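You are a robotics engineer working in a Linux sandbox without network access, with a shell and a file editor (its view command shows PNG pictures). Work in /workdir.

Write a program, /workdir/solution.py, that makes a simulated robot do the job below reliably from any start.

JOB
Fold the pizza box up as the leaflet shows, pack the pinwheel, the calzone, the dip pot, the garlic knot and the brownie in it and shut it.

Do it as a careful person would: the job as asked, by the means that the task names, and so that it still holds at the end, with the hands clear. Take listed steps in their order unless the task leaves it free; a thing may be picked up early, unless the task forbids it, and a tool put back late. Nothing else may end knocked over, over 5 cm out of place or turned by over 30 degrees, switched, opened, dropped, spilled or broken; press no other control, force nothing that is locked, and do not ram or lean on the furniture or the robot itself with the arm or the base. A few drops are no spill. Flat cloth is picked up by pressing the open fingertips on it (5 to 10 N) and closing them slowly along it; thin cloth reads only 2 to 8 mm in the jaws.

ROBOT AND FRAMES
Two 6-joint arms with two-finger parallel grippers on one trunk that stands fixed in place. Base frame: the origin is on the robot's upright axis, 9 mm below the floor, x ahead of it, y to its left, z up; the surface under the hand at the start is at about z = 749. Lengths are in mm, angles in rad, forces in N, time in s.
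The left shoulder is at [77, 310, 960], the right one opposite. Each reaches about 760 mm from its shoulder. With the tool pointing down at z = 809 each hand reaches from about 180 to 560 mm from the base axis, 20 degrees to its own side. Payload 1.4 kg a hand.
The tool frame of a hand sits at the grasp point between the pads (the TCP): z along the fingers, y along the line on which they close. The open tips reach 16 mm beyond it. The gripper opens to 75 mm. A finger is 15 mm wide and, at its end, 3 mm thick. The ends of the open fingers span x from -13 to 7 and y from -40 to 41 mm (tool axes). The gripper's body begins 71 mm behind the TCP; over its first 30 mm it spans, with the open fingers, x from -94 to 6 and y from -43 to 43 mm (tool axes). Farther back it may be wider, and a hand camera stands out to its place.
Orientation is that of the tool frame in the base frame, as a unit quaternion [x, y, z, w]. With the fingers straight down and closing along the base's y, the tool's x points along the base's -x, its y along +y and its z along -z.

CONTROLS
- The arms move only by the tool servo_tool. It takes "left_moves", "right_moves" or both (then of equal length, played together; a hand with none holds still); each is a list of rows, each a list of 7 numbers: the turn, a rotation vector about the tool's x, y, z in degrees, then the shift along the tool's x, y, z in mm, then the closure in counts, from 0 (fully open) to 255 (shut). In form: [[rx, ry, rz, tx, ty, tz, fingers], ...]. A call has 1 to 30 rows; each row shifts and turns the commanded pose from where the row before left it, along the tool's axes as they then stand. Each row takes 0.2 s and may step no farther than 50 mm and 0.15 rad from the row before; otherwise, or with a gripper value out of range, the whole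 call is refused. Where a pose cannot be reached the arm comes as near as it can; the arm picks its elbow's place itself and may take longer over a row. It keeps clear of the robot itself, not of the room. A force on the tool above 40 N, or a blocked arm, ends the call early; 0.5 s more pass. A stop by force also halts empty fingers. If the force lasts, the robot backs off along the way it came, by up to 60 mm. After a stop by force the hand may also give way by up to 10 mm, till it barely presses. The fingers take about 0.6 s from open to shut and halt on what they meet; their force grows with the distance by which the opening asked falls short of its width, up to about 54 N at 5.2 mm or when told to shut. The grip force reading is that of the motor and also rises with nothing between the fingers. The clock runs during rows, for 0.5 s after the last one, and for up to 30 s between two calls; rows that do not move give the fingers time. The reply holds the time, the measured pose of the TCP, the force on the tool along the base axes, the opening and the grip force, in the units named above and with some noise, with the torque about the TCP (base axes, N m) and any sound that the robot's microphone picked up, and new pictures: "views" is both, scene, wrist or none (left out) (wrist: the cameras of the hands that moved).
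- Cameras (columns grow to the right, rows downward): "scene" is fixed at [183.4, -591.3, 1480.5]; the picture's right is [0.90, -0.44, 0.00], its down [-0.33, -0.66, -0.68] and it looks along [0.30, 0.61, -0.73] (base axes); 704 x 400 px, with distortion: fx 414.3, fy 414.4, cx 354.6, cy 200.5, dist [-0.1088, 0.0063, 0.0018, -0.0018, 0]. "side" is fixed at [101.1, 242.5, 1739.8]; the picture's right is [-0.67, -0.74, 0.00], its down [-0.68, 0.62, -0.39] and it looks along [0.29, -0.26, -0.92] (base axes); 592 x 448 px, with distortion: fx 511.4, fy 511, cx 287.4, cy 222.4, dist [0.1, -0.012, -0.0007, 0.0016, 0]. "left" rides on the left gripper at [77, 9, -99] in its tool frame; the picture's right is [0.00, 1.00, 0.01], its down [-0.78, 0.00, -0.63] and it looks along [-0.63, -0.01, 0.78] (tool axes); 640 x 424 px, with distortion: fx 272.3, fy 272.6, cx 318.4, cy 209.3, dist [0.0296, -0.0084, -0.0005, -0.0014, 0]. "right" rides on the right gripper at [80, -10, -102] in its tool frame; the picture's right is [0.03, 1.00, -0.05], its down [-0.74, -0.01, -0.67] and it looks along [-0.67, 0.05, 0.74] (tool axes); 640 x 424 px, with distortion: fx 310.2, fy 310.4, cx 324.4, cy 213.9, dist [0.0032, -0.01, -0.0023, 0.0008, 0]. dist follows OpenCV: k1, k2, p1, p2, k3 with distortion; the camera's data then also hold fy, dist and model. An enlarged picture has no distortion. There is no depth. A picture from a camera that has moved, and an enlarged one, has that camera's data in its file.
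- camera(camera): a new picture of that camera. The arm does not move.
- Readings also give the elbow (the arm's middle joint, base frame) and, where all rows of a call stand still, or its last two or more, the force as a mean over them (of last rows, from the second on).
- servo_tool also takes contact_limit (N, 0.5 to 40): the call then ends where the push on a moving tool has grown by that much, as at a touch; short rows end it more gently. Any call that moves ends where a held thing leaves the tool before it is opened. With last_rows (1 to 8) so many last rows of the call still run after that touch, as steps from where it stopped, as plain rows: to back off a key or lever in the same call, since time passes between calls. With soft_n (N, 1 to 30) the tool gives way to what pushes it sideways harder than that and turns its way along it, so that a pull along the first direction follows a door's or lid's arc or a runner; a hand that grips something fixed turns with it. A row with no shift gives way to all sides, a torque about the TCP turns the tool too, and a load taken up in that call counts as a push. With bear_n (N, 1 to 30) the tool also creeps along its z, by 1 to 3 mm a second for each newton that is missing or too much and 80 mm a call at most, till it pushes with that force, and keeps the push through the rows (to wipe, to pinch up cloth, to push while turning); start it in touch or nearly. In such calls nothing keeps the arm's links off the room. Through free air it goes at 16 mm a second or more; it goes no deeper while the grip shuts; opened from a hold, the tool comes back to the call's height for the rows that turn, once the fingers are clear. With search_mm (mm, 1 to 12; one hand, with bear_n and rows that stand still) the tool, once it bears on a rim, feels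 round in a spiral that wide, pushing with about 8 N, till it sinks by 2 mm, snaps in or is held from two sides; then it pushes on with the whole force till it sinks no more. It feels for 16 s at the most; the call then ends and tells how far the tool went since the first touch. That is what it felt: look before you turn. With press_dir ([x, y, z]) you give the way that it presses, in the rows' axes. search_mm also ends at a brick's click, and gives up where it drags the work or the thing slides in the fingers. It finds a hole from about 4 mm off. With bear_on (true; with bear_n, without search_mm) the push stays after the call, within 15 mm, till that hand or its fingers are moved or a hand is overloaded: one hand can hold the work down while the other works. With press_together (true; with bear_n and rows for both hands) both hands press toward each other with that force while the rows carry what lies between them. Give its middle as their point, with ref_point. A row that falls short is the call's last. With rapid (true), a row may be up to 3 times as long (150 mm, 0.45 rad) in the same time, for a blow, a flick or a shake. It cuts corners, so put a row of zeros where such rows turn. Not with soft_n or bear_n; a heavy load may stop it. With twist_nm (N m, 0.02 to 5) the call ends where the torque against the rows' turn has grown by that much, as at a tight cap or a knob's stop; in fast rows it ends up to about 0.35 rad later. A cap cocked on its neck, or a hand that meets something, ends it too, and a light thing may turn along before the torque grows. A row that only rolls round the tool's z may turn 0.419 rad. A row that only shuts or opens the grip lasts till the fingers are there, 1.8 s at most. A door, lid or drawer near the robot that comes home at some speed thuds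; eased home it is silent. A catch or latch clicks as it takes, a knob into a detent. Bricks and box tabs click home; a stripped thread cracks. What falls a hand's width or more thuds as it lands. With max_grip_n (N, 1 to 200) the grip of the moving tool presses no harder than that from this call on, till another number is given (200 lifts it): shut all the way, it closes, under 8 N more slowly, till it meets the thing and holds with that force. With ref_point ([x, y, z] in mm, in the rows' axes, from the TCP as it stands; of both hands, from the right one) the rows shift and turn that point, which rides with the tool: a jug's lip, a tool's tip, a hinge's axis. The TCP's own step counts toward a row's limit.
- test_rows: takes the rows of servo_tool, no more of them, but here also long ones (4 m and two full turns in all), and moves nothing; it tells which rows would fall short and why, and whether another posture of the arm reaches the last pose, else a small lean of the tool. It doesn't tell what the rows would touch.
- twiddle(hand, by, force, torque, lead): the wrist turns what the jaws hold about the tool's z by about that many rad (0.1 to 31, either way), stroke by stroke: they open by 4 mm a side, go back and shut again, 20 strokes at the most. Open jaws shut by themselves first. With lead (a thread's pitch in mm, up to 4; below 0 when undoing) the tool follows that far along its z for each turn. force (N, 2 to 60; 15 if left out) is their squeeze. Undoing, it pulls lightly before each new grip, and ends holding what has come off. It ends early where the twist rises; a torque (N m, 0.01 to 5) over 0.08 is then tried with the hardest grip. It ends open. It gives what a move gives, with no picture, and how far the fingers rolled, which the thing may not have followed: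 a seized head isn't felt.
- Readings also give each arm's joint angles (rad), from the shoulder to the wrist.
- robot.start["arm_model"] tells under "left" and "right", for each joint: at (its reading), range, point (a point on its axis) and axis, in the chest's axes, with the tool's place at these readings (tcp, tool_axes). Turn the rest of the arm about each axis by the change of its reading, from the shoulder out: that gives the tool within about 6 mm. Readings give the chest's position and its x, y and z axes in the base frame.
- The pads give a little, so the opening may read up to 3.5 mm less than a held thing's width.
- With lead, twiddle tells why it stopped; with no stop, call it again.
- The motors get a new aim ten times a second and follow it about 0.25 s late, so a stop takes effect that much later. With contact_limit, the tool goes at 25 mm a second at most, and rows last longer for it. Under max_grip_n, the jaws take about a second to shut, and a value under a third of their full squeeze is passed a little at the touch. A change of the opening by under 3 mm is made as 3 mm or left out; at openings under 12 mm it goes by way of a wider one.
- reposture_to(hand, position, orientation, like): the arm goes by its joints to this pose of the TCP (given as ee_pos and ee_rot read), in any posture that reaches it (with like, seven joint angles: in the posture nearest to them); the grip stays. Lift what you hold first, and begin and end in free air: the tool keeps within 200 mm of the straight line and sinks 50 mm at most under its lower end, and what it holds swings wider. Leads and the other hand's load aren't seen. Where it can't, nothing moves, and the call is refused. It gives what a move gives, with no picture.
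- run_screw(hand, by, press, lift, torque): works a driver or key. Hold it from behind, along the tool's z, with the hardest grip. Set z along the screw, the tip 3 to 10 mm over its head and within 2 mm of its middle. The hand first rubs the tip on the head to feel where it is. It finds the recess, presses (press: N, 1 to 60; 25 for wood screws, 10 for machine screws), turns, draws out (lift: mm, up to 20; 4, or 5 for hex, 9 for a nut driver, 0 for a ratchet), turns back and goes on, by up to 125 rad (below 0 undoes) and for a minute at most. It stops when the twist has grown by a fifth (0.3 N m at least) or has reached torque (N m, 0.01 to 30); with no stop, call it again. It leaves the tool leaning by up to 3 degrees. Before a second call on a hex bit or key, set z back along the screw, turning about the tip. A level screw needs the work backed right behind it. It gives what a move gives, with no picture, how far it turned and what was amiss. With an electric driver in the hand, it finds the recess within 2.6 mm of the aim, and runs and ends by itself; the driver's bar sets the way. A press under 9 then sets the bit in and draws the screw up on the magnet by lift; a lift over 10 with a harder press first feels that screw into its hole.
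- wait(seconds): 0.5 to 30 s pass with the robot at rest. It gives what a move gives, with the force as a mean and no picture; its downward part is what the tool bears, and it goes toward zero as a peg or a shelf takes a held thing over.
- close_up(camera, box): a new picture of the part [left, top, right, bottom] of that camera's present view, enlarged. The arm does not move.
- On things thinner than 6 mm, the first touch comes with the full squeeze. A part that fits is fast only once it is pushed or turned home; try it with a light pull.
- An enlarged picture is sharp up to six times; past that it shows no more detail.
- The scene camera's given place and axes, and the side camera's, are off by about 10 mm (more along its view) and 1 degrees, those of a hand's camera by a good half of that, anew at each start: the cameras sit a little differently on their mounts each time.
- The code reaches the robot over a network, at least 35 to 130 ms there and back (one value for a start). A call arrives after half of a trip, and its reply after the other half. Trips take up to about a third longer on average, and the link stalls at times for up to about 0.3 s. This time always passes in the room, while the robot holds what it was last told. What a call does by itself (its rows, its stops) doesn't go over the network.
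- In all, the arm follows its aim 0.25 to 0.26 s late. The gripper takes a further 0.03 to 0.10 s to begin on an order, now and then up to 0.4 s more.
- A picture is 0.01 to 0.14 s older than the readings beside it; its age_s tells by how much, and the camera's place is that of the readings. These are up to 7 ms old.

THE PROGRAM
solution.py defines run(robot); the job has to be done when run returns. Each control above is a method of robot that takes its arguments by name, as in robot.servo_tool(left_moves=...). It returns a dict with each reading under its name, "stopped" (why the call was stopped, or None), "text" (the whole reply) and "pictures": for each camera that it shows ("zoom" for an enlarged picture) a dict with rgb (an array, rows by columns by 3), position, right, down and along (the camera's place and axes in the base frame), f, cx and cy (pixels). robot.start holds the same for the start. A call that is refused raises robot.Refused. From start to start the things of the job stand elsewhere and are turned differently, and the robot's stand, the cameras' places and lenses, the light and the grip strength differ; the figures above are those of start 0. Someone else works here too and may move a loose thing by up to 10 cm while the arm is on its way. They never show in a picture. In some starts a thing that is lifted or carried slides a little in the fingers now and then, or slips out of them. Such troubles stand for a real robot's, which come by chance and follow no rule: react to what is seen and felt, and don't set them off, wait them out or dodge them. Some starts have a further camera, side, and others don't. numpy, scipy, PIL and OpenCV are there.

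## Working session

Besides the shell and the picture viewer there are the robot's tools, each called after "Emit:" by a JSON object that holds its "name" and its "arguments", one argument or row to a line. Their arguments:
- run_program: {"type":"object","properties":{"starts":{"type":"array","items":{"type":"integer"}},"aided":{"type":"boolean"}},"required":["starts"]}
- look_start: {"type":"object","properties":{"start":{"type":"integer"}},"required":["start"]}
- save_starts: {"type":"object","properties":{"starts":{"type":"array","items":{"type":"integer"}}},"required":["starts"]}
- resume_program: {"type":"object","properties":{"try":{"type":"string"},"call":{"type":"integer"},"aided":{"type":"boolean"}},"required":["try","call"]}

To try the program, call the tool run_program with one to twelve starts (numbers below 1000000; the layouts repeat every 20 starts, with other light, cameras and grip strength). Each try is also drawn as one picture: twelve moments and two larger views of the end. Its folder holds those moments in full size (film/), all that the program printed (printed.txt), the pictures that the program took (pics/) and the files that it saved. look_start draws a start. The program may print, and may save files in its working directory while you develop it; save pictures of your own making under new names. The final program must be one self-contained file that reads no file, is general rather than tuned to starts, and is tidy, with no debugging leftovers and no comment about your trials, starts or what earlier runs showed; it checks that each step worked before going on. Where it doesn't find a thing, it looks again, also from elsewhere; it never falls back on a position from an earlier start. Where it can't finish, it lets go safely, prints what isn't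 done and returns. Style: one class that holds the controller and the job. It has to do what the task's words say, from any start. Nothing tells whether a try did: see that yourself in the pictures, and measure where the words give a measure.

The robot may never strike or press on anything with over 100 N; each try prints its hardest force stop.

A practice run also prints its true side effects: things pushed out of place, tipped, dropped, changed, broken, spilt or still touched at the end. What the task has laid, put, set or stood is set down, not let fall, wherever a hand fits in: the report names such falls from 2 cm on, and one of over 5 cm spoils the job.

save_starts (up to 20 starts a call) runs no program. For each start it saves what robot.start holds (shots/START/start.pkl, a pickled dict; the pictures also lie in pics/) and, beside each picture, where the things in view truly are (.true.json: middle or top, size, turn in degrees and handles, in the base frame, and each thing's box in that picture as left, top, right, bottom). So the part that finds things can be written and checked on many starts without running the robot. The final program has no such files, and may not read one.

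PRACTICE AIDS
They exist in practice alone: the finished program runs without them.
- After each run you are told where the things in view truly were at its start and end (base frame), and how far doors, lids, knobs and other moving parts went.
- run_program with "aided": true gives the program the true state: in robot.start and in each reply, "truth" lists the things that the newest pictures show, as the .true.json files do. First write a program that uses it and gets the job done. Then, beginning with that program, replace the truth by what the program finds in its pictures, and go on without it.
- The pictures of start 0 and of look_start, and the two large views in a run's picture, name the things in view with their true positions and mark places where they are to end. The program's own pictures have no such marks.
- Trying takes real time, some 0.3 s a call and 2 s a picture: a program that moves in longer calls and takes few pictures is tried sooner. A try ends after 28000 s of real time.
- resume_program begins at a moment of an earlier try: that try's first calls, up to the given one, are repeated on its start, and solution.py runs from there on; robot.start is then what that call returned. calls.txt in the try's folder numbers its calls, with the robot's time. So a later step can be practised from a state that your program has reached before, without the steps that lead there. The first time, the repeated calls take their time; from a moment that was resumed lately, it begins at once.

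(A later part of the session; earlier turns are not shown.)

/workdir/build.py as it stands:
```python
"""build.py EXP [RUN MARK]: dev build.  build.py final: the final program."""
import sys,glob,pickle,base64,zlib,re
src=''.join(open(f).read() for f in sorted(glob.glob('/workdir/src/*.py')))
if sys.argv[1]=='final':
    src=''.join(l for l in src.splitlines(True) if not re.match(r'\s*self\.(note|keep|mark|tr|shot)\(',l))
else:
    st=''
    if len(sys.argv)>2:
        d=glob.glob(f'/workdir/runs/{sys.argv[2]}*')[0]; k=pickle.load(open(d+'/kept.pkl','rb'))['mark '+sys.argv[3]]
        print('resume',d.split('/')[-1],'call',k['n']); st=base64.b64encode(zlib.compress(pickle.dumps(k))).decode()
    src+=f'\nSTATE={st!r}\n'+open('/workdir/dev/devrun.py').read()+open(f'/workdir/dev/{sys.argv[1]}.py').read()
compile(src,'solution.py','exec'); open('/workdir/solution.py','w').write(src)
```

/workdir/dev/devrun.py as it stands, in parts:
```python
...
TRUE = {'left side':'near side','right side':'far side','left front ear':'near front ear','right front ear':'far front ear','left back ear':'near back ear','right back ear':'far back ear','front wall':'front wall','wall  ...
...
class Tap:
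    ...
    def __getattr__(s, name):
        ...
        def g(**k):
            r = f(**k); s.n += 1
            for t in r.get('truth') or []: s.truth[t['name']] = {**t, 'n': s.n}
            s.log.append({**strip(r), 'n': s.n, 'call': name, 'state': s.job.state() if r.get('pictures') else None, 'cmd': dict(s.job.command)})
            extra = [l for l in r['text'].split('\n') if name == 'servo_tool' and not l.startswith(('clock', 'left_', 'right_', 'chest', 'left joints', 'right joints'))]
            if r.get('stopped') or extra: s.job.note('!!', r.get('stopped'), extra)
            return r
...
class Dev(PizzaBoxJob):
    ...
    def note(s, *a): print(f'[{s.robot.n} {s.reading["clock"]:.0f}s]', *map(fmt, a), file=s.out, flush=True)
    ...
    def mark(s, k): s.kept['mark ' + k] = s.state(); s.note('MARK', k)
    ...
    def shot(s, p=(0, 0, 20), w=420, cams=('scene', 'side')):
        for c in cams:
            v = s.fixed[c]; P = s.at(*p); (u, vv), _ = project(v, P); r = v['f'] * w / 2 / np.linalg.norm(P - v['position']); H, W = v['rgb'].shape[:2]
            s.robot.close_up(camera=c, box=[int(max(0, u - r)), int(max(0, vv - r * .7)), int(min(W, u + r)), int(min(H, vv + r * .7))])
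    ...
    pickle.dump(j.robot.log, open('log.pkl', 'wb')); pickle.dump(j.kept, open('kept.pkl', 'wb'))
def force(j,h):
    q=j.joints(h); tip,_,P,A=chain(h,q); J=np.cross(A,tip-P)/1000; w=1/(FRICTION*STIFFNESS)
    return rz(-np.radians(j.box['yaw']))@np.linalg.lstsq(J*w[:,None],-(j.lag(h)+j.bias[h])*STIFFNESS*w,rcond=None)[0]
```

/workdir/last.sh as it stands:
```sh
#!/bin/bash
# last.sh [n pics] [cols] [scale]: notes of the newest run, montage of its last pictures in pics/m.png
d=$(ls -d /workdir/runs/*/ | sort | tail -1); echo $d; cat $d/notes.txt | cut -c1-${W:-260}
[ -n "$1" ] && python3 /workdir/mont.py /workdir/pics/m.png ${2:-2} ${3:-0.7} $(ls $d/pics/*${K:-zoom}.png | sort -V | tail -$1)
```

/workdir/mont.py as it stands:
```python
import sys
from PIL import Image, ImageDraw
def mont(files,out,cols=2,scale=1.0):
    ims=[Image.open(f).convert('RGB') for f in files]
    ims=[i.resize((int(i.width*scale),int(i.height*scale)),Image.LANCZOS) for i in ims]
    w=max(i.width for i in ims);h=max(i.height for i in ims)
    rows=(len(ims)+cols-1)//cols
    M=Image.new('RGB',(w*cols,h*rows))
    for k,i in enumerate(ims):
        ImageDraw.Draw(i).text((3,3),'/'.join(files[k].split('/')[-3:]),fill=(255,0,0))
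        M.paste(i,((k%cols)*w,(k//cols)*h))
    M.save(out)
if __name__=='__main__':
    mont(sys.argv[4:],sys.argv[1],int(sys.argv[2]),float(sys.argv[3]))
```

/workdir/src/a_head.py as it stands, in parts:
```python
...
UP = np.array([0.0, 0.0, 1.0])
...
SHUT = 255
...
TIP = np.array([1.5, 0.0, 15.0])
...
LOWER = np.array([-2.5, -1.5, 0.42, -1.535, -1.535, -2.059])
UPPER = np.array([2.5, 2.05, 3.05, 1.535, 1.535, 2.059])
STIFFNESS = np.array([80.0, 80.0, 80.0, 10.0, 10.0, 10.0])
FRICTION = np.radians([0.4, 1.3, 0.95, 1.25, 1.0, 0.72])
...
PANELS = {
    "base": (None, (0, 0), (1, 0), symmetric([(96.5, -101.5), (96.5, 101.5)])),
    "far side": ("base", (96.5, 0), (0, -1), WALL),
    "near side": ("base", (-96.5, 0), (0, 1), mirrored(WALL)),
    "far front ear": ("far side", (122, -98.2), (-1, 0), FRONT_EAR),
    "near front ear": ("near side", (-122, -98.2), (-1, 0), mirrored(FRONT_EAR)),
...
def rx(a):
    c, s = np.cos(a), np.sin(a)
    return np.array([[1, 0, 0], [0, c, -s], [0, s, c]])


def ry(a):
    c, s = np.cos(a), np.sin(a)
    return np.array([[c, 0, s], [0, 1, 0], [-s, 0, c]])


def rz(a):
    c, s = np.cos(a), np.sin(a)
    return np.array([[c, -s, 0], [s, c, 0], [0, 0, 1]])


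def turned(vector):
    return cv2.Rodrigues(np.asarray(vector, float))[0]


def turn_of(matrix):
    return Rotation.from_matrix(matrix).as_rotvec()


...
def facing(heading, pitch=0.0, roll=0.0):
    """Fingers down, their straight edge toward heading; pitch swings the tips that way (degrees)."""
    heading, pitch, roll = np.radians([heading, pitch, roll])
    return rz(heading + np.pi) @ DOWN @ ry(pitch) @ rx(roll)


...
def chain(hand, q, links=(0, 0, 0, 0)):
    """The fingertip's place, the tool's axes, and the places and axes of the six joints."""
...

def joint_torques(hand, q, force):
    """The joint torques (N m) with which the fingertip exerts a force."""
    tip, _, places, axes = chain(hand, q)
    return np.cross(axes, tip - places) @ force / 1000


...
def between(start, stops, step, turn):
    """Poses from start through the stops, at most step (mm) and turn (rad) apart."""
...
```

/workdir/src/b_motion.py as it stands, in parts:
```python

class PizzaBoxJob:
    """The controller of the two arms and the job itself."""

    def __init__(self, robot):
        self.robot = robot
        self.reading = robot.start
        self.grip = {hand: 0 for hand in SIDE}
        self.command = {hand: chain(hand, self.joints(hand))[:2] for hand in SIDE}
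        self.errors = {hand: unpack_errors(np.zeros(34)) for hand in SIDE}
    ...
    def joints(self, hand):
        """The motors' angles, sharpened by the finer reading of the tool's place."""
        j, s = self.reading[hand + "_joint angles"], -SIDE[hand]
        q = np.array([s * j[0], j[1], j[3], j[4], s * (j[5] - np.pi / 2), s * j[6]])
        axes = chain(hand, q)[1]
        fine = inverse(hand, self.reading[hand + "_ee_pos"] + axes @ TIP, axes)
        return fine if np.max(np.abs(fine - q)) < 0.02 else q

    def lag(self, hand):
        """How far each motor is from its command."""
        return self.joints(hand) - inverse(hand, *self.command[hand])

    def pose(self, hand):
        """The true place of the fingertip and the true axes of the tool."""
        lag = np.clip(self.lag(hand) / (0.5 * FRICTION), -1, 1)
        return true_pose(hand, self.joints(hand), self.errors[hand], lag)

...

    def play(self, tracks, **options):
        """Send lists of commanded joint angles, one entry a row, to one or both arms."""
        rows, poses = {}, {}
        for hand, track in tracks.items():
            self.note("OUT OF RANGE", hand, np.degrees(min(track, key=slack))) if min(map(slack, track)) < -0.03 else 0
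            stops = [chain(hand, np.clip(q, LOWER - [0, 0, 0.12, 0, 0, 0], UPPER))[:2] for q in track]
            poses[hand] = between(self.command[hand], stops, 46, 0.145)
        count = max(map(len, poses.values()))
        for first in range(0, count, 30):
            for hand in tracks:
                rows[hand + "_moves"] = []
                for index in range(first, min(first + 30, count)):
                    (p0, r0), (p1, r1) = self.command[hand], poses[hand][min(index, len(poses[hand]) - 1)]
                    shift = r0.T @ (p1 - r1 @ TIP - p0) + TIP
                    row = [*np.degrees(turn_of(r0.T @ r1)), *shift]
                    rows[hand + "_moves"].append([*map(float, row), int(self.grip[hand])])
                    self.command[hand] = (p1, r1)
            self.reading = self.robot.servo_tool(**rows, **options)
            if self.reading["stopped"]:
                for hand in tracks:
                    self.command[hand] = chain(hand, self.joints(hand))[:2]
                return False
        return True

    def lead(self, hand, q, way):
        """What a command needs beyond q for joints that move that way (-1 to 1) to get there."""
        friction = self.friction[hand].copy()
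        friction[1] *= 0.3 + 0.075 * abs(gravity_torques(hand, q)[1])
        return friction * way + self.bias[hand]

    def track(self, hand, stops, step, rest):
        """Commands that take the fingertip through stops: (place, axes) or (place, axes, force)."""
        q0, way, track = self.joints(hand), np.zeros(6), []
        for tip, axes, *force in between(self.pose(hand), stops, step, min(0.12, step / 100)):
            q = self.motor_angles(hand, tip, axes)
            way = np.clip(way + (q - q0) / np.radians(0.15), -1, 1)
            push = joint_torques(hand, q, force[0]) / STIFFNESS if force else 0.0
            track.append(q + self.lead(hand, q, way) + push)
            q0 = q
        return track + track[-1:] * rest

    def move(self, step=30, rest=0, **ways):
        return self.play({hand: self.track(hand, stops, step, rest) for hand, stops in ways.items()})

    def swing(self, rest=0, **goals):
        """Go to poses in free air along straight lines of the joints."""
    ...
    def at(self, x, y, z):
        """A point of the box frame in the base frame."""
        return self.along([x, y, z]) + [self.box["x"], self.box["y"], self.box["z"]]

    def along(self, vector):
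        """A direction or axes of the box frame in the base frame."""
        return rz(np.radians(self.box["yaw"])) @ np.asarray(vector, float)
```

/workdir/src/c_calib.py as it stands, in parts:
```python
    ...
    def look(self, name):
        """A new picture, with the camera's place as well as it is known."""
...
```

```bash
cd /workdir && python3 - <<'EOF'
s=open('src/b_motion.py').read()
a=s.index('    def play('); b=s.index('    def lead(')
s=s[:a]+'''    def play(self, tracks, **options):
        """Send lists of commanded joint angles, one entry a row, to one or both arms."""
        poses = {}
        for hand, track in tracks.items():
            self.note("OUT OF RANGE", hand, np.degrees(min(track, key=slack))) if min(map(slack, track)) < -0.03 else 0
            stops = [chain(hand, np.clip(q, LOWER - [0, 0, 0.12, 0, 0, 0], UPPER))[:2] for q in track]
            poses[hand] = between(self.command[hand], stops, 46, 0.145)
        count = max(map(len, poses.values()))
        for first in range(0, count, 30):
            rows, command = {hand + "_moves": [] for hand in tracks}, dict(self.command)
            for hand in tracks:
                for index in range(first, min(first + 30, count)):
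                    (p0, r0), (p1, r1) = command[hand], poses[hand][min(index, len(poses[hand]) - 1)]
                    row = [*np.degrees(turn_of(r0.T @ r1)), *(r0.T @ (p1 - r1 @ TIP - p0) + TIP)]
                    rows[hand + "_moves"].append([*map(float, row), int(self.grip[hand])])
                    command[hand] = (p1, r1)
            verdict = self.robot.test_rows(**rows)["text"]
            if "short" in verdict:
                raise Trouble(verdict[verdict.find("("):])
            self.reading, self.command = self.robot.servo_tool(**rows, **options), command
            if self.reading["stopped"]:
                for hand in tracks:
                    self.command[hand] = chain(hand, self.joints(hand))[:2]
                return False
        return True

'''+s[b:]
s=s.replace('class PizzaBoxJob:','class Trouble(Exception):\n    """A step could not be done as planned."""\n\n\nclass PizzaBoxJob:')
open('src/b_motion.py','w').write(s)
s=open('dev/devrun.py').read()
s=s.replace("            r = f(**k); s.n += 1\n","            r = f(**k); s.n += 1\n            if name == 'test_rows': return r\n")
s=s[:s.index('def force')]+'''def force(j,h):
    q=j.joints(h); tip,_,P,A=chain(h,q); J=np.cross(A,tip-P)/1000; w=1/(FRICTION*STIFFNESS)
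    return rz(-np.radians(j.box['yaw']))@np.linalg.lstsq(J*w[:,None],-(j.lag(h)+j.bias[h])*STIFFNESS*w,rcond=None)[0]
D=np.radians
def S(j,p,R,C=TIP,f=(0,0,0)):
    R=j.along(R); return (j.at(*p)-R@(np.array(C)-TIP),R,j.along(f))
def loc(j,h,C=TIP):
    p,r=j.pose(h); return rz(-np.radians(j.box['yaw']))@(p+r@(np.array(C)-TIP)-j.at(0,0,0))
def rel(j,h,v,step=20):
    p,r=j.pose(h); j.move(step=step,**{h:[(p+j.along(v),r)]})
def truebox(j):
    T=j.robot.truth
    if not T: j.look('side')
    n=T['pizza box']['n']; A=[[0,0]]; B=[T['pizza box']['centre'][:2]]
    for k,v in TRUE.items():
        t=T.get('pizza box '+k)
        if t: j.box[v]=t['now']
        if t and t['n']==n and PANELS[v][0]=='base': A.append(PANELS[v][1]); B.append(t['pivot'][:2])
    a=np.array(A)@[1,1j]; b=np.array(B)@[1,1j]; y=np.angle(np.vdot(a-a.mean(),b-b.mean())+2000*np.exp(1j*D(T['pizza box']['yaw']))); c=b.mean()-a.mean()*np.exp(1j*y)
    t=np.array([c.real,c.imag,np.degrees(y)])
    if not hasattr(j,'off'): j.off=np.array([j.box[k] for k in ('x','y','yaw')])-t
    j.box.update(zip(('x','y','yaw'),t+j.off))
def hold(j,h,p,R,f=15):
    j.grip[h]=SHUT; p=np.array(p,float)
    j.swing(**{h:S(j,p+[0,0,90],R)[:2]}); j.move(step=12,rest=1,**{h:[S(j,p+[0,0,5],R),S(j,p,R),S(j,p,R,f=-3*UP),S(j,p,R,f=-f/2*UP),S(j,p,R,f=-f*UP)]})
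'''
open('dev/devrun.py','w').write(s)
EOF
cat runs/014_start4/calls.txt | sed -n '55,60p'; cat > dev/x3.py <<'EOF'
def lift(j,h,R,C,H,out,L,f,angles):
    H=np.array(H,float); out=np.array(out,float); E=H+L*out
    def tr(t): j.tr(t+' C'+str(loc(j,h,C))+' F'+str(force(j,h)))
    j.grip[h]=0
    j.swing(**{h:S(j,E+6*out+[0,0,90],R,C)[:2]})
    j.move(step=10,rest=1,**{h:[S(j,E+6*out+[0,0,5],R,C),S(j,E+6*out,R,C,-UP)]}); tr('down')
    j.move(step=3,rest=2,**{h:[S(j,E,R,C,-(f+1)*out-2*UP),S(j,E,R,C,-(f+1)*out-5*UP)]}); tr('push')
    for z in angles:
        d=out*np.cos(D(z))+UP*np.sin(D(z)); t=-out*np.sin(D(z))+UP*np.cos(D(z))
        j.move(step=4,**{h:[S(j,H+L*d,R,C,-f*d+2*t)]}); tr('a%d'%z)
        if np.linalg.norm(loc(j,h,C)-H)<L-10: break
    rel(j,h,20*d,10); tr('off')
def push(j,h,R,C,H,out,a0,angles,r=40,dwell=0):
    H=np.array(H,float); out=np.array(out,float)
    def tr(t): j.tr(t+' C'+str(loc(j,h,C))+' F'+str(force(j,h)))
    P=lambda z:S(j,H+1.5*UP+r*(out*np.cos(D(z))+UP*np.sin(D(z))),R,C)
    j.move(step=8,**{h:[P(a0)]})
    for z in angles:
        j.move(step=5,rest=1,**{h:[P(a) for a in np.linspace(a0,z,int(abs(z-a0)/7)+2)[1:]]}); tr('p%d'%z); a0=z
        if z==dwell: j.reading=j.robot.wait(seconds=20); tr('dwell')
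def experiment(j):
    truebox(j); j.note(j.off)
    hold(j,'left',(0,50,3),rx(D(-42))@facing(180),18); j.tr('hold'); j.mark('hold')
    R=ry(D(-6))@facing(270,0); C=(1.5,37.5,16); H=(-96.5,-70,0)
    lift(j,'right',R,C,H,(-1,0,0),50.8,6,(10,20,30,45,60,75,90)); j.mark('lifted')
    j.shot((-100,-50,20),300)
    push(j,'right',R,C,H,(-1,0,0),45,[],r=75)
    push(j,'right',R,C,H,(-1,0,0),15,[],r=60)
    push(j,'right',R,C,H,(-1,0,0),25,[60,80,100,50,101,50,120,70,140,80,155,80],dwell=101)
    j.shot((-100,-50,20),300)
EOF
python3 build.py x3 007 cal
```

```text
55 113.1 s camera
56 120.3 s servo_tool
57 123.3 s servo_tool
58 123.3 s test_rows
59 123.4 s test_rows
60 123.5 s test_rows
resume 007_start7 call 57
```

Emit:
{"name": "resume_program", "arguments": {
  "try": "007_start7",
  "call": 57,
  "aided": true
}}

```text
start 7: the program ran to its end; ended at 210 s after 52 calls; force stops 0; side effects: pizza box is still touched; picture: runs/015_start7/film.png
truly, at the start (base frame, mm): pizza box middle [386.0, -83.0, 740.0], turned 7.0 degrees; pinwheel middle [600.0, 184.0, 751.0], turned -176.0 degrees; pizza box inside top [386.0, -82.0, 741.0], turned 7.0 degrees; calzone middle [612.0, 118.0, 755.0], turned 172.0 degrees; dip pot middle [587.0, -102.0, 753.0], turned -140.0 degrees; garlic knot middle [599.0, -34.0, 755.0], turned -100.0 degrees; brownie middle [594.0, 47.0, 754.0], turned 64.0 degrees; pizza box left side middle [265.0, -99.0, 740.0], turned to 0.0 degrees (shut 90.0, open 0.0); pizza box left front ear middle [281.0, -225.0, 740.0], turned to -0.0 degrees (shut 90.0, open 0.0); pizza box lid middle [355.0, 164.0, 740.0], turned to 0.0 degrees (shut 90.0, open 0.0); pizza box left lid wing middle [243.0, 153.0, 740.0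], turned to 0.0 degrees (shut 90.0, open 0.0); pizza box front wall middle [402.0, -210.0, 740.0], turned to -0.0 degrees (shut 90.0, open 0.0); pizza box back wall middle [370.0, 43.0, 740.0], turned to -0.0 degrees (shut 90.0, open 0.0); pizza box wall top middle [406.0, -238.0, 740.0], turned to -0.0 degrees (shut 90.0, open 0.0); pizza box left back ear middle [249.0, 27.0, 740.0], turned to 0.0 degrees (shut 90.0, open 0.0); pizza box inner wall middle [409.0, -267.0, 740.0], turned to 0.0 degrees (shut 90.0, open 0.0)
truly, at the end (base frame, mm): pizza box middle [389.0, -84.0, 740.0], turned 8.0 degrees; pinwheel middle [600.0, 184.0, 751.0], turned -176.0 degrees; pizza box inside top [389.0, -82.0, 741.0], turned 8.0 degrees; calzone middle [612.0, 118.0, 755.0], turned 172.0 degrees; dip pot middle [587.0, -102.0, 753.0], turned -140.0 degrees; garlic knot middle [599.0, -34.0, 755.0], turned -100.0 degrees; brownie middle [594.0, 47.0, 754.0], turned 64.0 degrees; pizza box back wall middle [372.0, 42.0, 740.0], turned to 0.0 degrees (shut 90.0, open 0.0); pizza box left front ear middle [286.0, -227.0, 740.0], turned to 0.0 degrees (shut 90.0, open 0.0); pizza box left side middle [268.0, -101.0, 740.0], turned to 0.2 degrees (shut 90.0, open 0.0); pizza box front wall middle [407.0, -210.0, 740.0], turned to 0.0 degrees (shut 90.0, open 0.0); pizza box wall top middle [411.0, -239.0, 740.0], turned to -0.0 degrees (shut 90.0, open 0.0); pizza box left back ear middle [251.0, 25.0, 740.0], turned to 0.0 degrees (shut 90.0, open 0.0); pizza box right side middle [511.0, -67.0, 740.0], turned to 0.0 degrees (shut 90.0, open 0.0); pizza box right back ear middle [493.0, 58.0, 740.0], turned to 0.0 degrees (shut 90.0, open 0.0); pizza box inner wall middle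 [415.0, -267.0, 740.0], turned to -0.0 degrees (shut 90.0, open 0.0)
truly, parts that move: pizza box left side turns from 90 (shut) to 0 (open) degrees: 0 at the start, 0 to 7 on the way, 0.2 at the end; pizza box left front ear turns from 90 (shut) to 0 (open) degrees: -0 at the start, -0 to -0 on the way, 0 at the end; pizza box lid turns from 90 (shut) to 0 (open) degrees: 0 at the start, 0 to 0 on the way, -0 at the end; pizza box left lid wing turns from 90 (shut) to 0 (open) degrees: 0 at the start, 0 to 0 on the way, 0 at the end; pizza box front wall turns from 90 (shut) to 0 (open) degrees: -0 at the start, -0 to -0 on the way, 0 at the end; pizza box back wall turns from 90 (shut) to 0 (open) degrees: -0 at the start, -0 to -0 on the way, 0 at the end; pizza box wall top turns from 90 (shut) to 0 (open) degrees: -0 at the start, -0 to -0 on the way, -0 at the end; pizza box left back ear turns from 90 (shut) to 0 (open) degrees: 0 at the start, 0 to 0 on the way, 0 at the end
```

```bash
cd /workdir && ./last.sh 4 4 0.5 | sed 's/ L \[.*\] T / T /'
```

```text
/workdir/runs/015_start7/
[58 126s] [-0.9 -2.1 -0.2]
[62 135s] hold T 387 -85 740 yaw 7   
[62 135s] MARK hold
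[66 144s] down C[-158.7  -74.6   -0.3] F[ 1.5 -0.3 -6.1] T 387 -85 740 yaw 7   
[68 147s] push C[-140.1  -68.6    0.2] F[ 7.7  0.3 -9.6] T 389 -84 740 yaw 8   
[70 148s] a10 C[-139.8  -69.     7.2] F[3.2 1.1 6. ] T 389 -84 740 yaw 8   ns=7.0
[72 149s] a20 C[-99.1 -47.5  27.6] F[ 0.5 -0.7  1.5] T 389 -84 740 yaw 8   ns=0.2
[74 151s] off C[-119.5  -49.2   32.2] F[-2.7 -0.6  5.9] T 389 -84 740 yaw 8   ns=0.2
[74 151s] MARK lifted
[84 158s] p60 C[-113.4  -65.9   37.8] F[-0.1 -0.8 -0.7] T 389 -84 740 yaw 8   ns=0.2
[86 160s] p80 C[-100.6  -67.2   41.6] F[-0.4 -0.4 -2. ] T 389 -84 740 yaw 8   ns=0.2
[88 162s] p100 C[-86.5 -67.8  42.3] F[ 0.1 -0.9 -2. ] T 389 -84 740 yaw 8   ns=0.2
[90 164s] p50 C[-122.8  -73.4   30.8] F[-0.6  1.1  3.7] T 389 -84 740 yaw 8   ns=0.2
[92 167s] p101 C[-86.7 -66.5  42.2] F[ 0.1 -0.8 -4. ] T 389 -84 740 yaw 8   ns=0.2
[93 188s] dwell C[-86.3 -66.9  42.2] F[-0.1 -0.5 -3.1] T 389 -84 740 yaw 8   ns=0.2
[95 190s] p50 C[-123.3  -72.7   30.5] F[-0.2  0.6  3.7] T 389 -84 740 yaw 8   ns=0.2
[97 194s] p120 C[-72.4 -66.1  37.8] F[ 0.9 -0.3 -4.4] T 389 -84 740 yaw 8   ns=0.2
[99 196s] p70 C[-111.4  -72.7   37.1] F[-0.3  0.5  3.8] T 389 -84 740 yaw 8   ns=0.2
[101 200s] p140 C[-63.1 -67.3  28.2] F[ 1.2 -0.  -4.1] T 389 -84 740 yaw 8   ns=0.2
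[103 203s] p80 C[-104.2  -72.3   39.1] F[-0.1  0.5  2.8] T 389 -84 740 yaw 8   ns=0.2
[105 206s] p155 C[-56.6 -66.8  20. ] F[ 1.7 -0.1 -5.7] T 389 -84 740 yaw 8   ns=0.2
[107 210s] p80 C[-104.2  -72.4   39.3] F[0.1 0.5 2.4] T 389 -84 740 yaw 8   ns=0.2
```

```bash
cd /workdir && python3 - <<'EOF'
s=open('src/a_head.py').read()
s=s.replace('''def joint_torques(hand, q, force):
    """The joint torques (N m) with which the fingertip exerts a force."""
    tip, _, places, axes = chain(hand, q)
    return np.cross(axes, tip - places) @ force / 1000
''','''def joint_torques(hand, q, force, torque=(0, 0, 0)):
    """The joint torques (N m) with which the fingertip exerts a force and a torque."""
    tip, _, places, axes = chain(hand, q)
    return np.cross(axes, tip - places) @ force / 1000 + axes @ torque
''')
open('src/a_head.py','w').write(s)
s=open('src/b_motion.py').read()
s=s.replace("joint_torques(hand, q, force[0])","joint_torques(hand, q, *force)")
s=s.replace('''    def move(self, step=30, rest=0, **ways):
        return self.play({hand: self.track(hand, stops, step, rest) for hand, stops in ways.items()})''','''    def move(self, step=30, rest=0, squeeze=None, **ways):
        options = {"max_grip_n": squeeze} if squeeze else {}
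        return self.play({hand: self.track(hand, stops, step, rest) for hand, stops in ways.items()}, **options)''')
open('src/b_motion.py','w').write(s)
s=open('dev/devrun.py').read()
s=s.replace('''def S(j,p,R,C=TIP,f=(0,0,0)):
    R=j.along(R); return (j.at(*p)-R@(np.array(C)-TIP),R,j.along(f))''','''def S(j,p,R,C=TIP,f=(0,0,0),m=(0,0,0)):
    R=j.along(R); o=R@(np.array(C)-TIP); return (j.at(*p)-o,R,j.along(f),j.along(m)+np.cross(o,j.along(f))/1000)''')
s+='''def T(j,h,t,C=TIP):
    z=rz(-D(j.box['yaw']))@j.pose(h)[1][:,2]
    j.tr(t+' C'+str(loc(j,h,C))+' tilt'+str(np.degrees(np.arctan2(z[:2],-z[2])))+' F'+str(force(j,h))+' w%.1f g%.0f'%(j.reading[h+'_gripper_width'],j.reading[h+'_gripper_force']))
'''
open('dev/devrun.py','w').write(s)
EOF
sed -i 's/cat $d\/notes.txt |/cat $d\/notes.txt | sed "s, L \\[.*\\] T , T ," |/' last.sh
cat > dev/x3.py <<'EOF'
def pinch(j,h,heading,H,out,L,angles,N=22,G=18,M=.35):
    H=np.array(H,float); out=np.array(out,float); ax=np.cross(out,UP); R0=facing(heading); s=np.sign(R0[:,1]@out)
    B=(1.5,37.5*s,16); A=(1.5,-37.5*s,16); Rr=lambda a:turned(ax*D(a))@R0; E=H+L*out
    j.grip[h]=0
    j.swing(**{h:S(j,E+5*out+[0,0,90],Rr(-4),B)[:2]})
    j.move(step=10,rest=1,**{h:[S(j,E+5*out+[0,0,5],Rr(-4),B),S(j,E+5*out,Rr(-4),B,-UP)]}); T(j,h,'down',B)
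    j.move(step=3,rest=1,**{h:[S(j,E,Rr(-4),B,-4*out-UP)]}); T(j,h,'push',B)
    PA=E-75*out+3*UP; a=75-L
    j.move(step=3,rest=1,**{h:[S(j,PA,Rr(-2.3),A,-N*UP*k,-ax*.075*5) for k in (.4,.7,1)]}); T(j,h,'press',B)
    j.grip[h]=SHUT
    j.move(step=3,rest=4,squeeze=G,**{h:[S(j,PA,Rr(-2.3),A,-N*UP,-ax*.075*5)]}); T(j,h,'shut')
    for z in angles:
        v=np.array([a+L*np.cos(D(z))+1*np.sin(D(z)),L*np.sin(D(z))-1.5-np.cos(D(z))]); w=np.linalg.norm(v); psi=np.degrees(np.arctan2(v[1],v[0])); A=(1.5,-w/2*s,16)
        j.move(step=5,**{h:[S(j,PA,Rr(psi),A,-N*UP,ax*M*min(1,z/30))]}); T(j,h,'a%d'%z,A)
        if j.reading[h+'_gripper_width']<35: break
    j.shot(H,300)
    j.move(step=5,**{h:[S(j,PA,Rr(psi),A,-2*UP)]})
    j.grip[h]=0; j.move(step=5,rest=2,squeeze=200,**{h:[S(j,PA+5*UP,Rr(psi),A)]}); rel(j,h,[0,0,60]); T(j,h,'off')
def experiment(j):
    truebox(j)
    pinch(j,'right',270,(-96.5,-70,0),(-1,0,0),50.8,(5,10,20,30,40,50,60,70,80)); j.mark('lifted')
EOF
python3 build.py x3 015 hold
```

```text
resume 015_start7 call 62
```

Emit:
{"name": "resume_program", "arguments": {
  "try": "015_start7",
  "call": 62,
  "aided": true
}}

```text
start 7: the program ran to its end; ended at 165 s after 31 calls; force stops 0; side effects: pizza box is still touched; picture: runs/016_start7/film.png
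truly, at the start (base frame, mm): pizza box middle [386.0, -83.0, 740.0], turned 7.0 degrees; pinwheel middle [600.0, 184.0, 751.0], turned -176.0 degrees; pizza box inside top [386.0, -82.0, 741.0], turned 7.0 degrees; calzone middle [612.0, 118.0, 755.0], turned 172.0 degrees; dip pot middle [587.0, -102.0, 753.0], turned -140.0 degrees; garlic knot middle [599.0, -34.0, 755.0], turned -100.0 degrees; brownie middle [594.0, 47.0, 754.0], turned 64.0 degrees; pizza box left side middle [265.0, -99.0, 740.0], turned to 0.0 degrees (shut 90.0, open 0.0); pizza box left front ear middle [281.0, -225.0, 740.0], turned to -0.0 degrees (shut 90.0, open 0.0); pizza box lid middle [355.0, 164.0, 740.0], turned to 0.0 degrees (shut 90.0, open 0.0); pizza box left lid wing middle [243.0, 153.0, 740.0], turned to 0.0 degrees (shut 90.0, open 0.0); pizza box front wall middle [402.0, -210.0, 740.0], turned to -0.0 degrees (shut 90.0, open 0.0); pizza box back wall middle [370.0, 43.0, 740.0], turned to -0.0 degrees (shut 90.0, open 0.0); pizza box wall top middle [406.0, -238.0, 740.0], turned to -0.0 degrees (shut 90.0, open 0.0); pizza box left back ear middle [249.0, 27.0, 740.0], turned to 0.0 degrees (shut 90.0, open 0.0); pizza box inner wall middle [409.0, -267.0, 740.0], turned to 0.0 degrees (shut 90.0, open 0.0)
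truly, at the end (base frame, mm): pizza box middle [387.0, -85.0, 740.0], turned 7.0 degrees; pinwheel middle [600.0, 184.0, 751.0], turned -176.0 degrees; pizza box inside top [387.0, -83.0, 741.0], turned 7.0 degrees; calzone middle [612.0, 118.0, 755.0], turned 172.0 degrees; dip pot middle [587.0, -102.0, 753.0], turned -140.0 degrees; garlic knot middle [599.0, -34.0, 755.0], turned -100.0 degrees; brownie middle [594.0, 47.0, 754.0], turned 64.0 degrees; pizza box back wall middle [371.0, 42.0, 740.0], turned to 0.0 degrees (shut 90.0, open 0.0); pizza box left front ear middle [283.0, -226.0, 744.0], turned to 0.0 degrees (shut 90.0, open 0.0); pizza box left side middle [266.0, -100.0, 744.0], turned to 10.3 degrees (shut 90.0, open 0.0); pizza box left back ear middle [251.0, 26.0, 744.0], turned to 0.0 degrees (shut 90.0, open 0.0); pizza box right side middle [508.0, -69.0, 740.0], turned to 0.0 degrees (shut 90.0, open 0.0); pizza box right back ear middle [492.0, 57.0, 740.0], turned to 0.0 degrees (shut 90.0, open 0.0); pizza box front wall middle [403.0, -211.0, 740.0], turned to 0.0 degrees (shut 90.0, open 0.0); pizza box wall top middle [407.0, -239.0, 740.0], turned to -0.0 degrees (shut 90.0, open 0.0); pizza box inner wall middle [411.0, -268.0, 740.0], turned to -0.0 degrees (shut 90.0, open 0.0)
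truly, parts that move: pizza box left side turns from 90 (shut) to 0 (open) degrees: 0 at the start, 0 to 28.4 on the way, 10.3 at the end; pizza box left front ear turns from 90 (shut) to 0 (open) degrees: -0 at the start, -0 to -0 on the way, 0 at the end; pizza box lid turns from 90 (shut) to 0 (open) degrees: 0 at the start, 0 to 0 on the way, -0 at the end; pizza box left lid wing turns from 90 (shut) to 0 (open) degrees: 0 at the start, 0 to 0 on the way, 0 at the end; pizza box front wall turns from 90 (shut) to 0 (open) degrees: -0 at the start, -0 to -0 on the way, 0 at the end; pizza box back wall turns from 90 (shut) to 0 (open) degrees: -0 at the start, -0 to -0 on the way, 0 at the end; pizza box wall top turns from 90 (shut) to 0 (open) degrees: -0 at the start, -0 to -0 on the way, -0 at the end; pizza box left back ear turns from 90 (shut) to 0 (open) degrees: 0 at the start, 0 to 0 on the way, 0 at the end
```

```bash
cd /workdir && ./last.sh 2 2 0.7
```

```text
/workdir/runs/016_start7/
[67 144s] down C[-156.2  -73.4   -0.3] tilt[ 3.2 -0.6] F[ 1.4 -0.6 -6. ] w75.0 g0 T 387 -85 740 yaw 7   
[69 146s] push C[-143.   -67.9    0. ] tilt[4.7 0.1] F[ 4.9  0.5 -5.3] w75.0 g0 T 387 -84 740 yaw 7   
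[71 148s] press C[-147.4  -66.9   -1.9] tilt[1.7 0. ] F[ -2.   -0.5 -24.4] w75.0 g0 T 387 -84 740 yaw 7   
[73 150s] shut C[-113.2  -67.6    0.2] tilt[2.  0.7] F[ -0.7  -1.  -22.3] w68.4 g14 T 387 -84 740 yaw 7   
[75 152s] a5 C[-75.3 -66.6   0.4] tilt[-2.4 -0.2] F[ -3.5  -0.7 -25.3] w68.1 g15 T 387 -84 740 yaw 7   ns=5.8
[77 154s] a10 C[-74.8 -66.7   0.3] tilt[-5.8 -0.1] F[ -3.9  -0.4 -23.6] w67.8 g15 T 387 -84 740 yaw 7   ns=10.7
[79 155s] a20 C[-74.2 -66.5   0.1] tilt[-12.7  -0.2] F[ -4.3  -0.3 -22.5] w66.9 g15 T 387 -85 740 yaw 7   ns=20.1
[81 157s] a30 C[-76.5 -66.6  -0.9] tilt[-20.1   0.2] F[ -4.1  -0.1 -20.3] w60.9 g8 T 387 -85 740 yaw 7   ns=28.4
[83 158s] a40 C[-80.5 -66.5  -3.6] tilt[-27.5   0.6] F[ -2.7  -0.  -17.4] w50.7 g0 T 387 -85 740 yaw 7   ns=10.3
[85 160s] a50 C[-71.1 -66.2 -10.9] tilt[-32.5   0.9] F[ -2.2   0.5 -15.1] w24.3 g0 T 387 -85 740 yaw 7   ns=10.3
[93 165s] off C[-102.5  -68.2   86.7] tilt[-32.3   1.2] F[2.4 0.8 6.5] w74.7 g0 T 387 -85 740 yaw 7   ns=10.3
[93 165s] MARK lifted
```

```bash
cd /workdir && python3 - <<'EOF'
s=open('dev/x3.py').read()
s=s[:s.index('def experiment')]+'''def twist(j,h,heading,H,out,start,seq,r=12,G=40,M=.3):
    H=np.array(H,float)+1.5*UP; out=np.array(out,float); ax=np.cross(out,UP); R0=facing(heading)
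    P=lambda z,r,m=0:S(j,H+r*(out*np.cos(D(z))+UP*np.sin(D(z))),turned(ax*D(z-90))@R0,m=m*ax)
    j.grip[h]=0; j.swing(**{h:P(start,80)[:2]}); j.move(step=10,rest=1,**{h:[P(start,r)]}); T(j,h,'in')
    for z,back,dwell in seq:
        j.grip[h]=SHUT; j.move(step=5,rest=5,squeeze=G,**{h:[P(start,r,M)]}); T(j,h,'shut')
        j.move(step=6,rest=1,**{h:[P(a,r,M) for a in np.linspace(start,z,8)]}); T(j,h,'to %d'%z)
        if dwell: j.reading=j.robot.wait(seconds=dwell); T(j,h,'dwell'); j.shot(H,300)
        j.move(step=8,**{h:[P(a,r) for a in np.linspace(z,back,5)]})
        j.grip[h]=0; j.move(step=5,rest=2,**{h:[P(back,r+15)]}); T(j,h,'open'); start=back
    rel(j,h,[0,0,60])
def experiment(j):
    truebox(j)
    pinch(j,'right',270,(-96.5,-70,0),(-1,0,0),50.8,(10,30,50,60,70,80),G=25); j.mark('lifted'); truebox(j)
    if j.box['near side']>25: twist(j,'right',270,(-96.5,-70,0),(-1,0,0),80,[(90,85,0),(90,85,20),(110,90,0),(130,95,0),(145,100,0)]); j.mark('twisted')
'''
open('dev/x3.py','w').write(s)
EOF
python3 build.py x3 016 lifted
```

```text
resume 016_start7 call 93
```

Emit:
{"name": "resume_program", "arguments": {
  "try": "016_start7",
  "call": 93,
  "aided": true
}}

```text
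start 7: the program ran to its end; ended at 272 s after 80 calls; force stops 5, the hardest at 57 N; side effects: the hand isn't clear of pizza box; picture: runs/017_start7/film.png
truly, at the start (base frame, mm): pizza box middle [386.0, -83.0, 740.0], turned 7.0 degrees; pinwheel middle [600.0, 184.0, 751.0], turned -176.0 degrees; pizza box inside top [386.0, -82.0, 741.0], turned 7.0 degrees; calzone middle [612.0, 118.0, 755.0], turned 172.0 degrees; dip pot middle [587.0, -102.0, 753.0], turned -140.0 degrees; garlic knot middle [599.0, -34.0, 755.0], turned -100.0 degrees; brownie middle [594.0, 47.0, 754.0], turned 64.0 degrees; pizza box left side middle [265.0, -99.0, 740.0], turned to 0.0 degrees (shut 90.0, open 0.0); pizza box left front ear middle [281.0, -225.0, 740.0], turned to -0.0 degrees (shut 90.0, open 0.0); pizza box lid middle [355.0, 164.0, 740.0], turned to 0.0 degrees (shut 90.0, open 0.0); pizza box left lid wing middle [243.0, 153.0, 740.0], turned to 0.0 degrees (shut 90.0, open 0.0); pizza box front wall middle [402.0, -210.0, 740.0], turned to -0.0 degrees (shut 90.0, open 0.0); pizza box back wall middle [370.0, 43.0, 740.0], turned to -0.0 degrees (shut 90.0, open 0.0); pizza box wall top middle [406.0, -238.0, 740.0], turned to -0.0 degrees (shut 90.0, open 0.0); pizza box left back ear middle [249.0, 27.0, 740.0], turned to 0.0 degrees (shut 90.0, open 0.0); pizza box inner wall middle [409.0, -267.0, 740.0], turned to 0.0 degrees (shut 90.0, open 0.0)
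truly, at the end (base frame, mm): pizza box middle [444.0, -50.0, 740.0], turned 4.0 degrees; pinwheel middle [614.0, 185.0, 751.0], turned -167.0 degrees; pizza box inside top [444.0, -48.0, 741.0], turned 4.0 degrees; calzone middle [637.0, 122.0, 755.0], turned -178.0 degrees; dip pot middle [643.0, -99.0, 753.0], turned -132.0 degrees; garlic knot middle [646.0, -30.0, 755.0], turned -91.0 degrees; brownie middle [630.0, 50.0, 754.0], turned 73.0 degrees; pizza box left side middle [340.0, -58.0, 764.0], turned to 72.1 degrees (shut 90.0, open 0.0); pizza box left front ear middle [350.0, -185.0, 764.0], turned to -0.8 degrees (shut 90.0, open 0.0); pizza box back wall middle [434.0, 77.0, 740.0], turned to -0.0 degrees (shut 90.0, open 0.0); pizza box left back ear middle [330.0, 68.0, 764.0], turned to -0.2 degrees (shut 90.0, open 0.0); pizza box front wall middle [454.0, -177.0, 740.0], turned to 0.4 degrees (shut 90.0, open 0.0); pizza box right side middle [566.0, -41.0, 740.0], turned to 0.6 degrees (shut 90.0, open 0.0); pizza box wall top middle [456.0, -206.0, 740.0], turned to -0.0 degrees (shut 90.0, open 0.0); pizza box inner wall middle [458.0, -234.0, 740.0], turned to 0.0 degrees (shut 90.0, open 0.0); pizza box right back ear middle [556.0, 86.0, 740.0], turned to 0.0 degrees (shut 90.0, open 0.0)
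truly, parts that move: pizza box left side turns from 90 (shut) to 0 (open) degrees: 0 at the start, 0 to 130.3 on the way, 72.1 at the end; pizza box left front ear turns from 90 (shut) to 0 (open) degrees: -0 at the start, -0.8 to -0 on the way, -0.8 at the end; pizza box lid turns from 90 (shut) to 0 (open) degrees: 0 at the start, 0 to 0 on the way, -0 at the end; pizza box left lid wing turns from 90 (shut) to 0 (open) degrees: 0 at the start, 0 to 0 on the way, 0 at the end; pizza box front wall turns from 90 (shut) to 0 (open) degrees: -0 at the start, -0 to 0.9 on the way, 0.4 at the end; pizza box back wall turns from 90 (shut) to 0 (open) degrees: -0 at the start, -1.1 to -0 on the way, -0 at the end; pizza box wall top turns from 90 (shut) to 0 (open) degrees: -0 at the start, -0 to -0 on the way, -0 at the end; pizza box left back ear turns from 90 (shut) to 0 (open) degrees: 0 at the start, -0.2 to 0 on the way, -0.2 at the end
```

```bash
cd /workdir && ./last.sh 4 4 0.5
```

```text
/workdir/runs/017_start7/
[98 170s] down C[-157.8  -73.8   -0.4] tilt[ 3.2 -0.5] F[ 1.3 -0.6 -5.4] w74.7 g0 T 387 -85 740 yaw 7   ns=10.3
[100 172s] push C[-142.7  -67.4   -0.4] tilt[4.7 0. ] F[ 4.3 -0.2 -4. ] w75.0 g2 T 388 -84 740 yaw 7   ns=9.1
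[102 174s] press C[-147.2  -66.5   -1.7] tilt[1.7 0.2] F[ -1.9  -0.5 -24.5] w74.7 g0 T 388 -84 740 yaw 7   ns=9.1
[104 176s] shut C[-117.1  -66.     1.3] tilt[1.3 1.1] F[ -0.1  -1.6 -24.2] w55.8 g21 T 388 -84 740 yaw 7   ns=10.7
[106 177s] a10 C[-83.8 -66.6  -0.9] tilt[-7.9  0.3] F[ -3.4  -0.8 -23.3] w47.4 g23 T 388 -84 740 yaw 7   ns=20.0
[108 179s] a30 C[-83.6 -66.4  -3.4] tilt[-20.9   0.3] F[ -3.2  -0.2 -17.4] w47.1 g21 T 388 -84 740 yaw 7   ns=33.4
[110 181s] a50 C[-85.2 -66.6  -5.5] tilt[-35.    0.3] F[ -0.7   0.1 -15.1] w46.2 g24 T 388 -84 740 yaw 7   ns=48.2
[112 183s] a60 C[-86.5 -66.2  -4.3] tilt[-43.2  -0.2] F[ -0.1  -0.9 -16.8] w42.3 g20 T 388 -84 740 yaw 7   ns=58.1
[114 185s] a70 C[-87.7 -67.2  -4.5] tilt[-49.6  -0.6] F[  3.4  -0.4 -14. ] w41.1 g25 T 388 -84 740 yaw 7   ns=64.6
[116 185s] !! stopped in row 2 (right hand): the force on the tool passed its limit at 42 N (the readings are from after the stop); the commanded pose is now the measured one [stops so far: 1, the hardest at 42 N, stopped in row 2 (right hand): the force on th
[116 186s] a80 C[-91.  -68.6   2.8] tilt[-50.2  -0.5] F[-1.5 -0.4 -1.3] w39.0 g13 T 388 -84 740 yaw 7   ns=65.7
[118 186s] OUT OF RANGE right [ 26.7  74.3  59.4  98.6 -17.4 -81.1]
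[120 186s] !! stopped in row 3 (right hand): the force on the tool passed its limit at 54 N (the readings are from after the stop); the commanded pose is now the measured one [stops so far: 2, the hardest at 54 N, stopped in row 3 (right hand): the force on th
[120 187s] OUT OF RANGE right [ 26.7  73.2  59.6 101.3 -19.2 -80.7]
[122 187s] !! stopped in row 5 (right hand): the force on the tool passed its limit at 54 N (the readings are from after the stop); the commanded pose is now the measured one [stops so far: 3, the hardest at 54 N, stopped in row 5 (right hand): the force on th
[122 189s] OUT OF RANGE right [ 27.8  55.2  64.7  97.8 -18.7 -72. ]
[124 189s] !! None [stops so far: 3, the hardest at 54 N]
[124 190s] off C[-50.2 -44.1  66.3] tilt[-36.8   6.3] F[5.2 0.8 7.3] w74.7 g0 T 408 -77 740 yaw 6   ns=36.2 front=0.2
[124 190s] MARK lifted
[126 190s] !! None [stops so far: 3, the hardest at 54 N]
[128 193s] !! None [stops so far: 3, the hardest at 54 N]
[128 195s] in C[-109.1  -77.5   10. ] tilt[7.9 0.2] F[0.  0.1 3.8] w74.7 g0 T 408 -77 740 yaw 6   ns=36.2 front=0.2
[130 195s] !! None [stops so far: 3, the hardest at 54 N]
[130 198s] shut C[-90.7 -73.8  20.4] tilt[11.4 -0.8] F[-1.1  1.5 -1. ] w2.4 g50 T 417 -73 740 yaw 7   ns=77.3
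[132 198s] !! None [stops so far: 3, the hardest at 54 N]
[132 201s] to 90 C[-87.7 -76.1  20.5] tilt[ 1.6 -0.8] F[-2.7  1.4 -2.7] w2.1 g50 T 416 -72 740 yaw 7   ns=87.5 bw=-0.2
[134 201s] !! None [stops so far: 3, the hardest at 54 N]
[136 203s] !! None [stops so far: 3, the hardest at 54 N]
[136 204s] open C[-101.7  -72.5   28.2] tilt[3.6 1. ] F[-2.6  2.1 13.7] w75.0 g0 T 418 -73 740 yaw 7   ns=46.2 front=0.5
[138 204s] !! None [stops so far: 3, the hardest at 54 N]
[138 207s] shut C[-93.  -80.8  21.7] tilt[ 7. -2.] F[-1.   1.1 -7. ] w2.4 g47 T 413 -74 740 yaw 7   ns=81.8 front=0.4
[140 207s] !! None [stops so far: 3, the hardest at 54 N]
[140 210s] to 90 C[-91.  -81.2  22.3] tilt[ 1.2 -2. ] F[-2.4  2.1 -3.8] w2.1 g46 T 413 -74 740 yaw 7   ns=88.0 front=0.4
[141 231s] dwell C[-91.2 -81.   22.3] tilt[ 1.  -1.8] F[-2.3  2.1 -3.6] w2.1 g46 T 413 -74 740 yaw 7   ns=88.1 front=0.4
[145 231s] !! None [stops so far: 3, the hardest at 54 N]
[147 233s] !! None [stops so far: 3, the hardest at 54 N]
[147 235s] open C[-102.6  -73.1   27.4] tilt[3.5 1. ] F[-2.7  2.3 15. ] w74.7 g0 T 417 -73 740 yaw 8   ns=51.0 front=0.4
[149 235s] !! None [stops so far: 3, the hardest at 54 N]
[149 237s] shut C[-91.1 -76.2  18.1] tilt[ 6.5 -0.7] F[-1.9  1.3 -0.4] w2.4 g50 T 414 -73 740 yaw 7   ns=82.5 front=0.3
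[151 237s] !! None [stops so far: 3, the hardest at 54 N]
[151 242s] to 110 C[-90.5 -76.1  17.5] tilt[-20.   -1.2] F[-2.4  1.3 -1.3] w2.1 g50 T 406 -73 740 yaw 7   ns=109.5 front=0.3 bw=-0.2
[153 242s] !! None [stops so far: 3, the hardest at 54 N]
[155 244s] !! None [stops so far: 3, the hardest at 54 N]
[155 246s] open C[-100.   -72.9   28.5] tilt[-1.4  0.6] F[-1.3  2.1 11.7] w75.0 g0 T 409 -73 740 yaw 8   ns=58.7 front=0.6
[157 246s] !! None [stops so far: 3, the hardest at 54 N]
[157 248s] shut C[-101.4  -79.7   11.1] tilt[-0.8 -1. ] F[-1.4  0.9  0.3] w2.4 g36 T 401 -74 740 yaw 7   ns=90.1 front=0.3
[159 248s] !! None [stops so far: 3, the hardest at 54 N]
[159 253s] to 130 C[-94.1 -73.1  10.1] tilt[-41.1  -1.2] F[0.2 1.2 2.9] w2.1 g50 T 402 -68 741 yaw 6 tilt 1  ns=130.3 fs=0.5 nfe=-0.2 front=0.4 bw=-0.5
[161 253s] !! None [stops so far: 3, the hardest at 54 N]
[163 255s] !! None [stops so far: 3, the hardest at 54 N]
[163 257s] open C[-96.3 -73.9  27.6] tilt[-6.   0.5] F[-0.1  1.5 13. ] w75.0 g0 T 394 -74 740 yaw 7   ns=69.4 fs=0.5 nfe=-0.7 front=0.7
[165 257s] !! None [stops so far: 3, the hardest at 54 N]
[165 260s] shut C[-109.5  -81.6    9.8] tilt[-7.5 -0.9] F[-0.6  0.8  1.5] w2.7 g49 T 392 -75 740 yaw 7   ns=97.5 fs=0.5 nfe=-0.7 front=0.3
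[165 260s] OUT OF RANGE right [ 26.2  84.3  42.8 109.  -20.1 -80.3]
[167 260s] !! stopped in row 25 (right hand): the force on the tool passed its limit at 57 N (the readings are from after the stop); the commanded pose is now the measured one [stops so far: 4, the hardest at 57 N, stopped in row 25 (right hand): the force on 
[167 266s] to 145 C[-61.1 -59.4   7.2] tilt[-39.4   2.6] F[-1.  -0.3 -1.3] w2.1 g50 T 439 -52 740 yaw 3   ns=129.8 fs=0.6 nfe=-0.8 nbe=-0.2 front=0.5
[167 266s] OUT OF RANGE right [ 26.2  84.1  42.6 107.3 -19.7 -80.3]
[169 266s] !! stopped in row 3 (right hand): the force on the tool passed its limit at 43 N (the readings are from after the stop); the commanded pose is now the measured one [stops so far: 5, the hardest at 57 N, stopped in row 3 (right hand): the force on th
[171 267s] !! None [stops so far: 5, the hardest at 57 N]
[171 270s] open C[-96.4 -77.1  27.6] tilt[-10.9  -1.2] F[0.9 1.  1.1] w74.7 g0 T 444 -50 740 yaw 4   ns=72.1 fs=0.6 nfe=-0.8 nbe=-0.2 front=0.4
[173 270s] !! None [stops so far: 5, the hardest at 57 N]
[173 272s] MARK twisted
```

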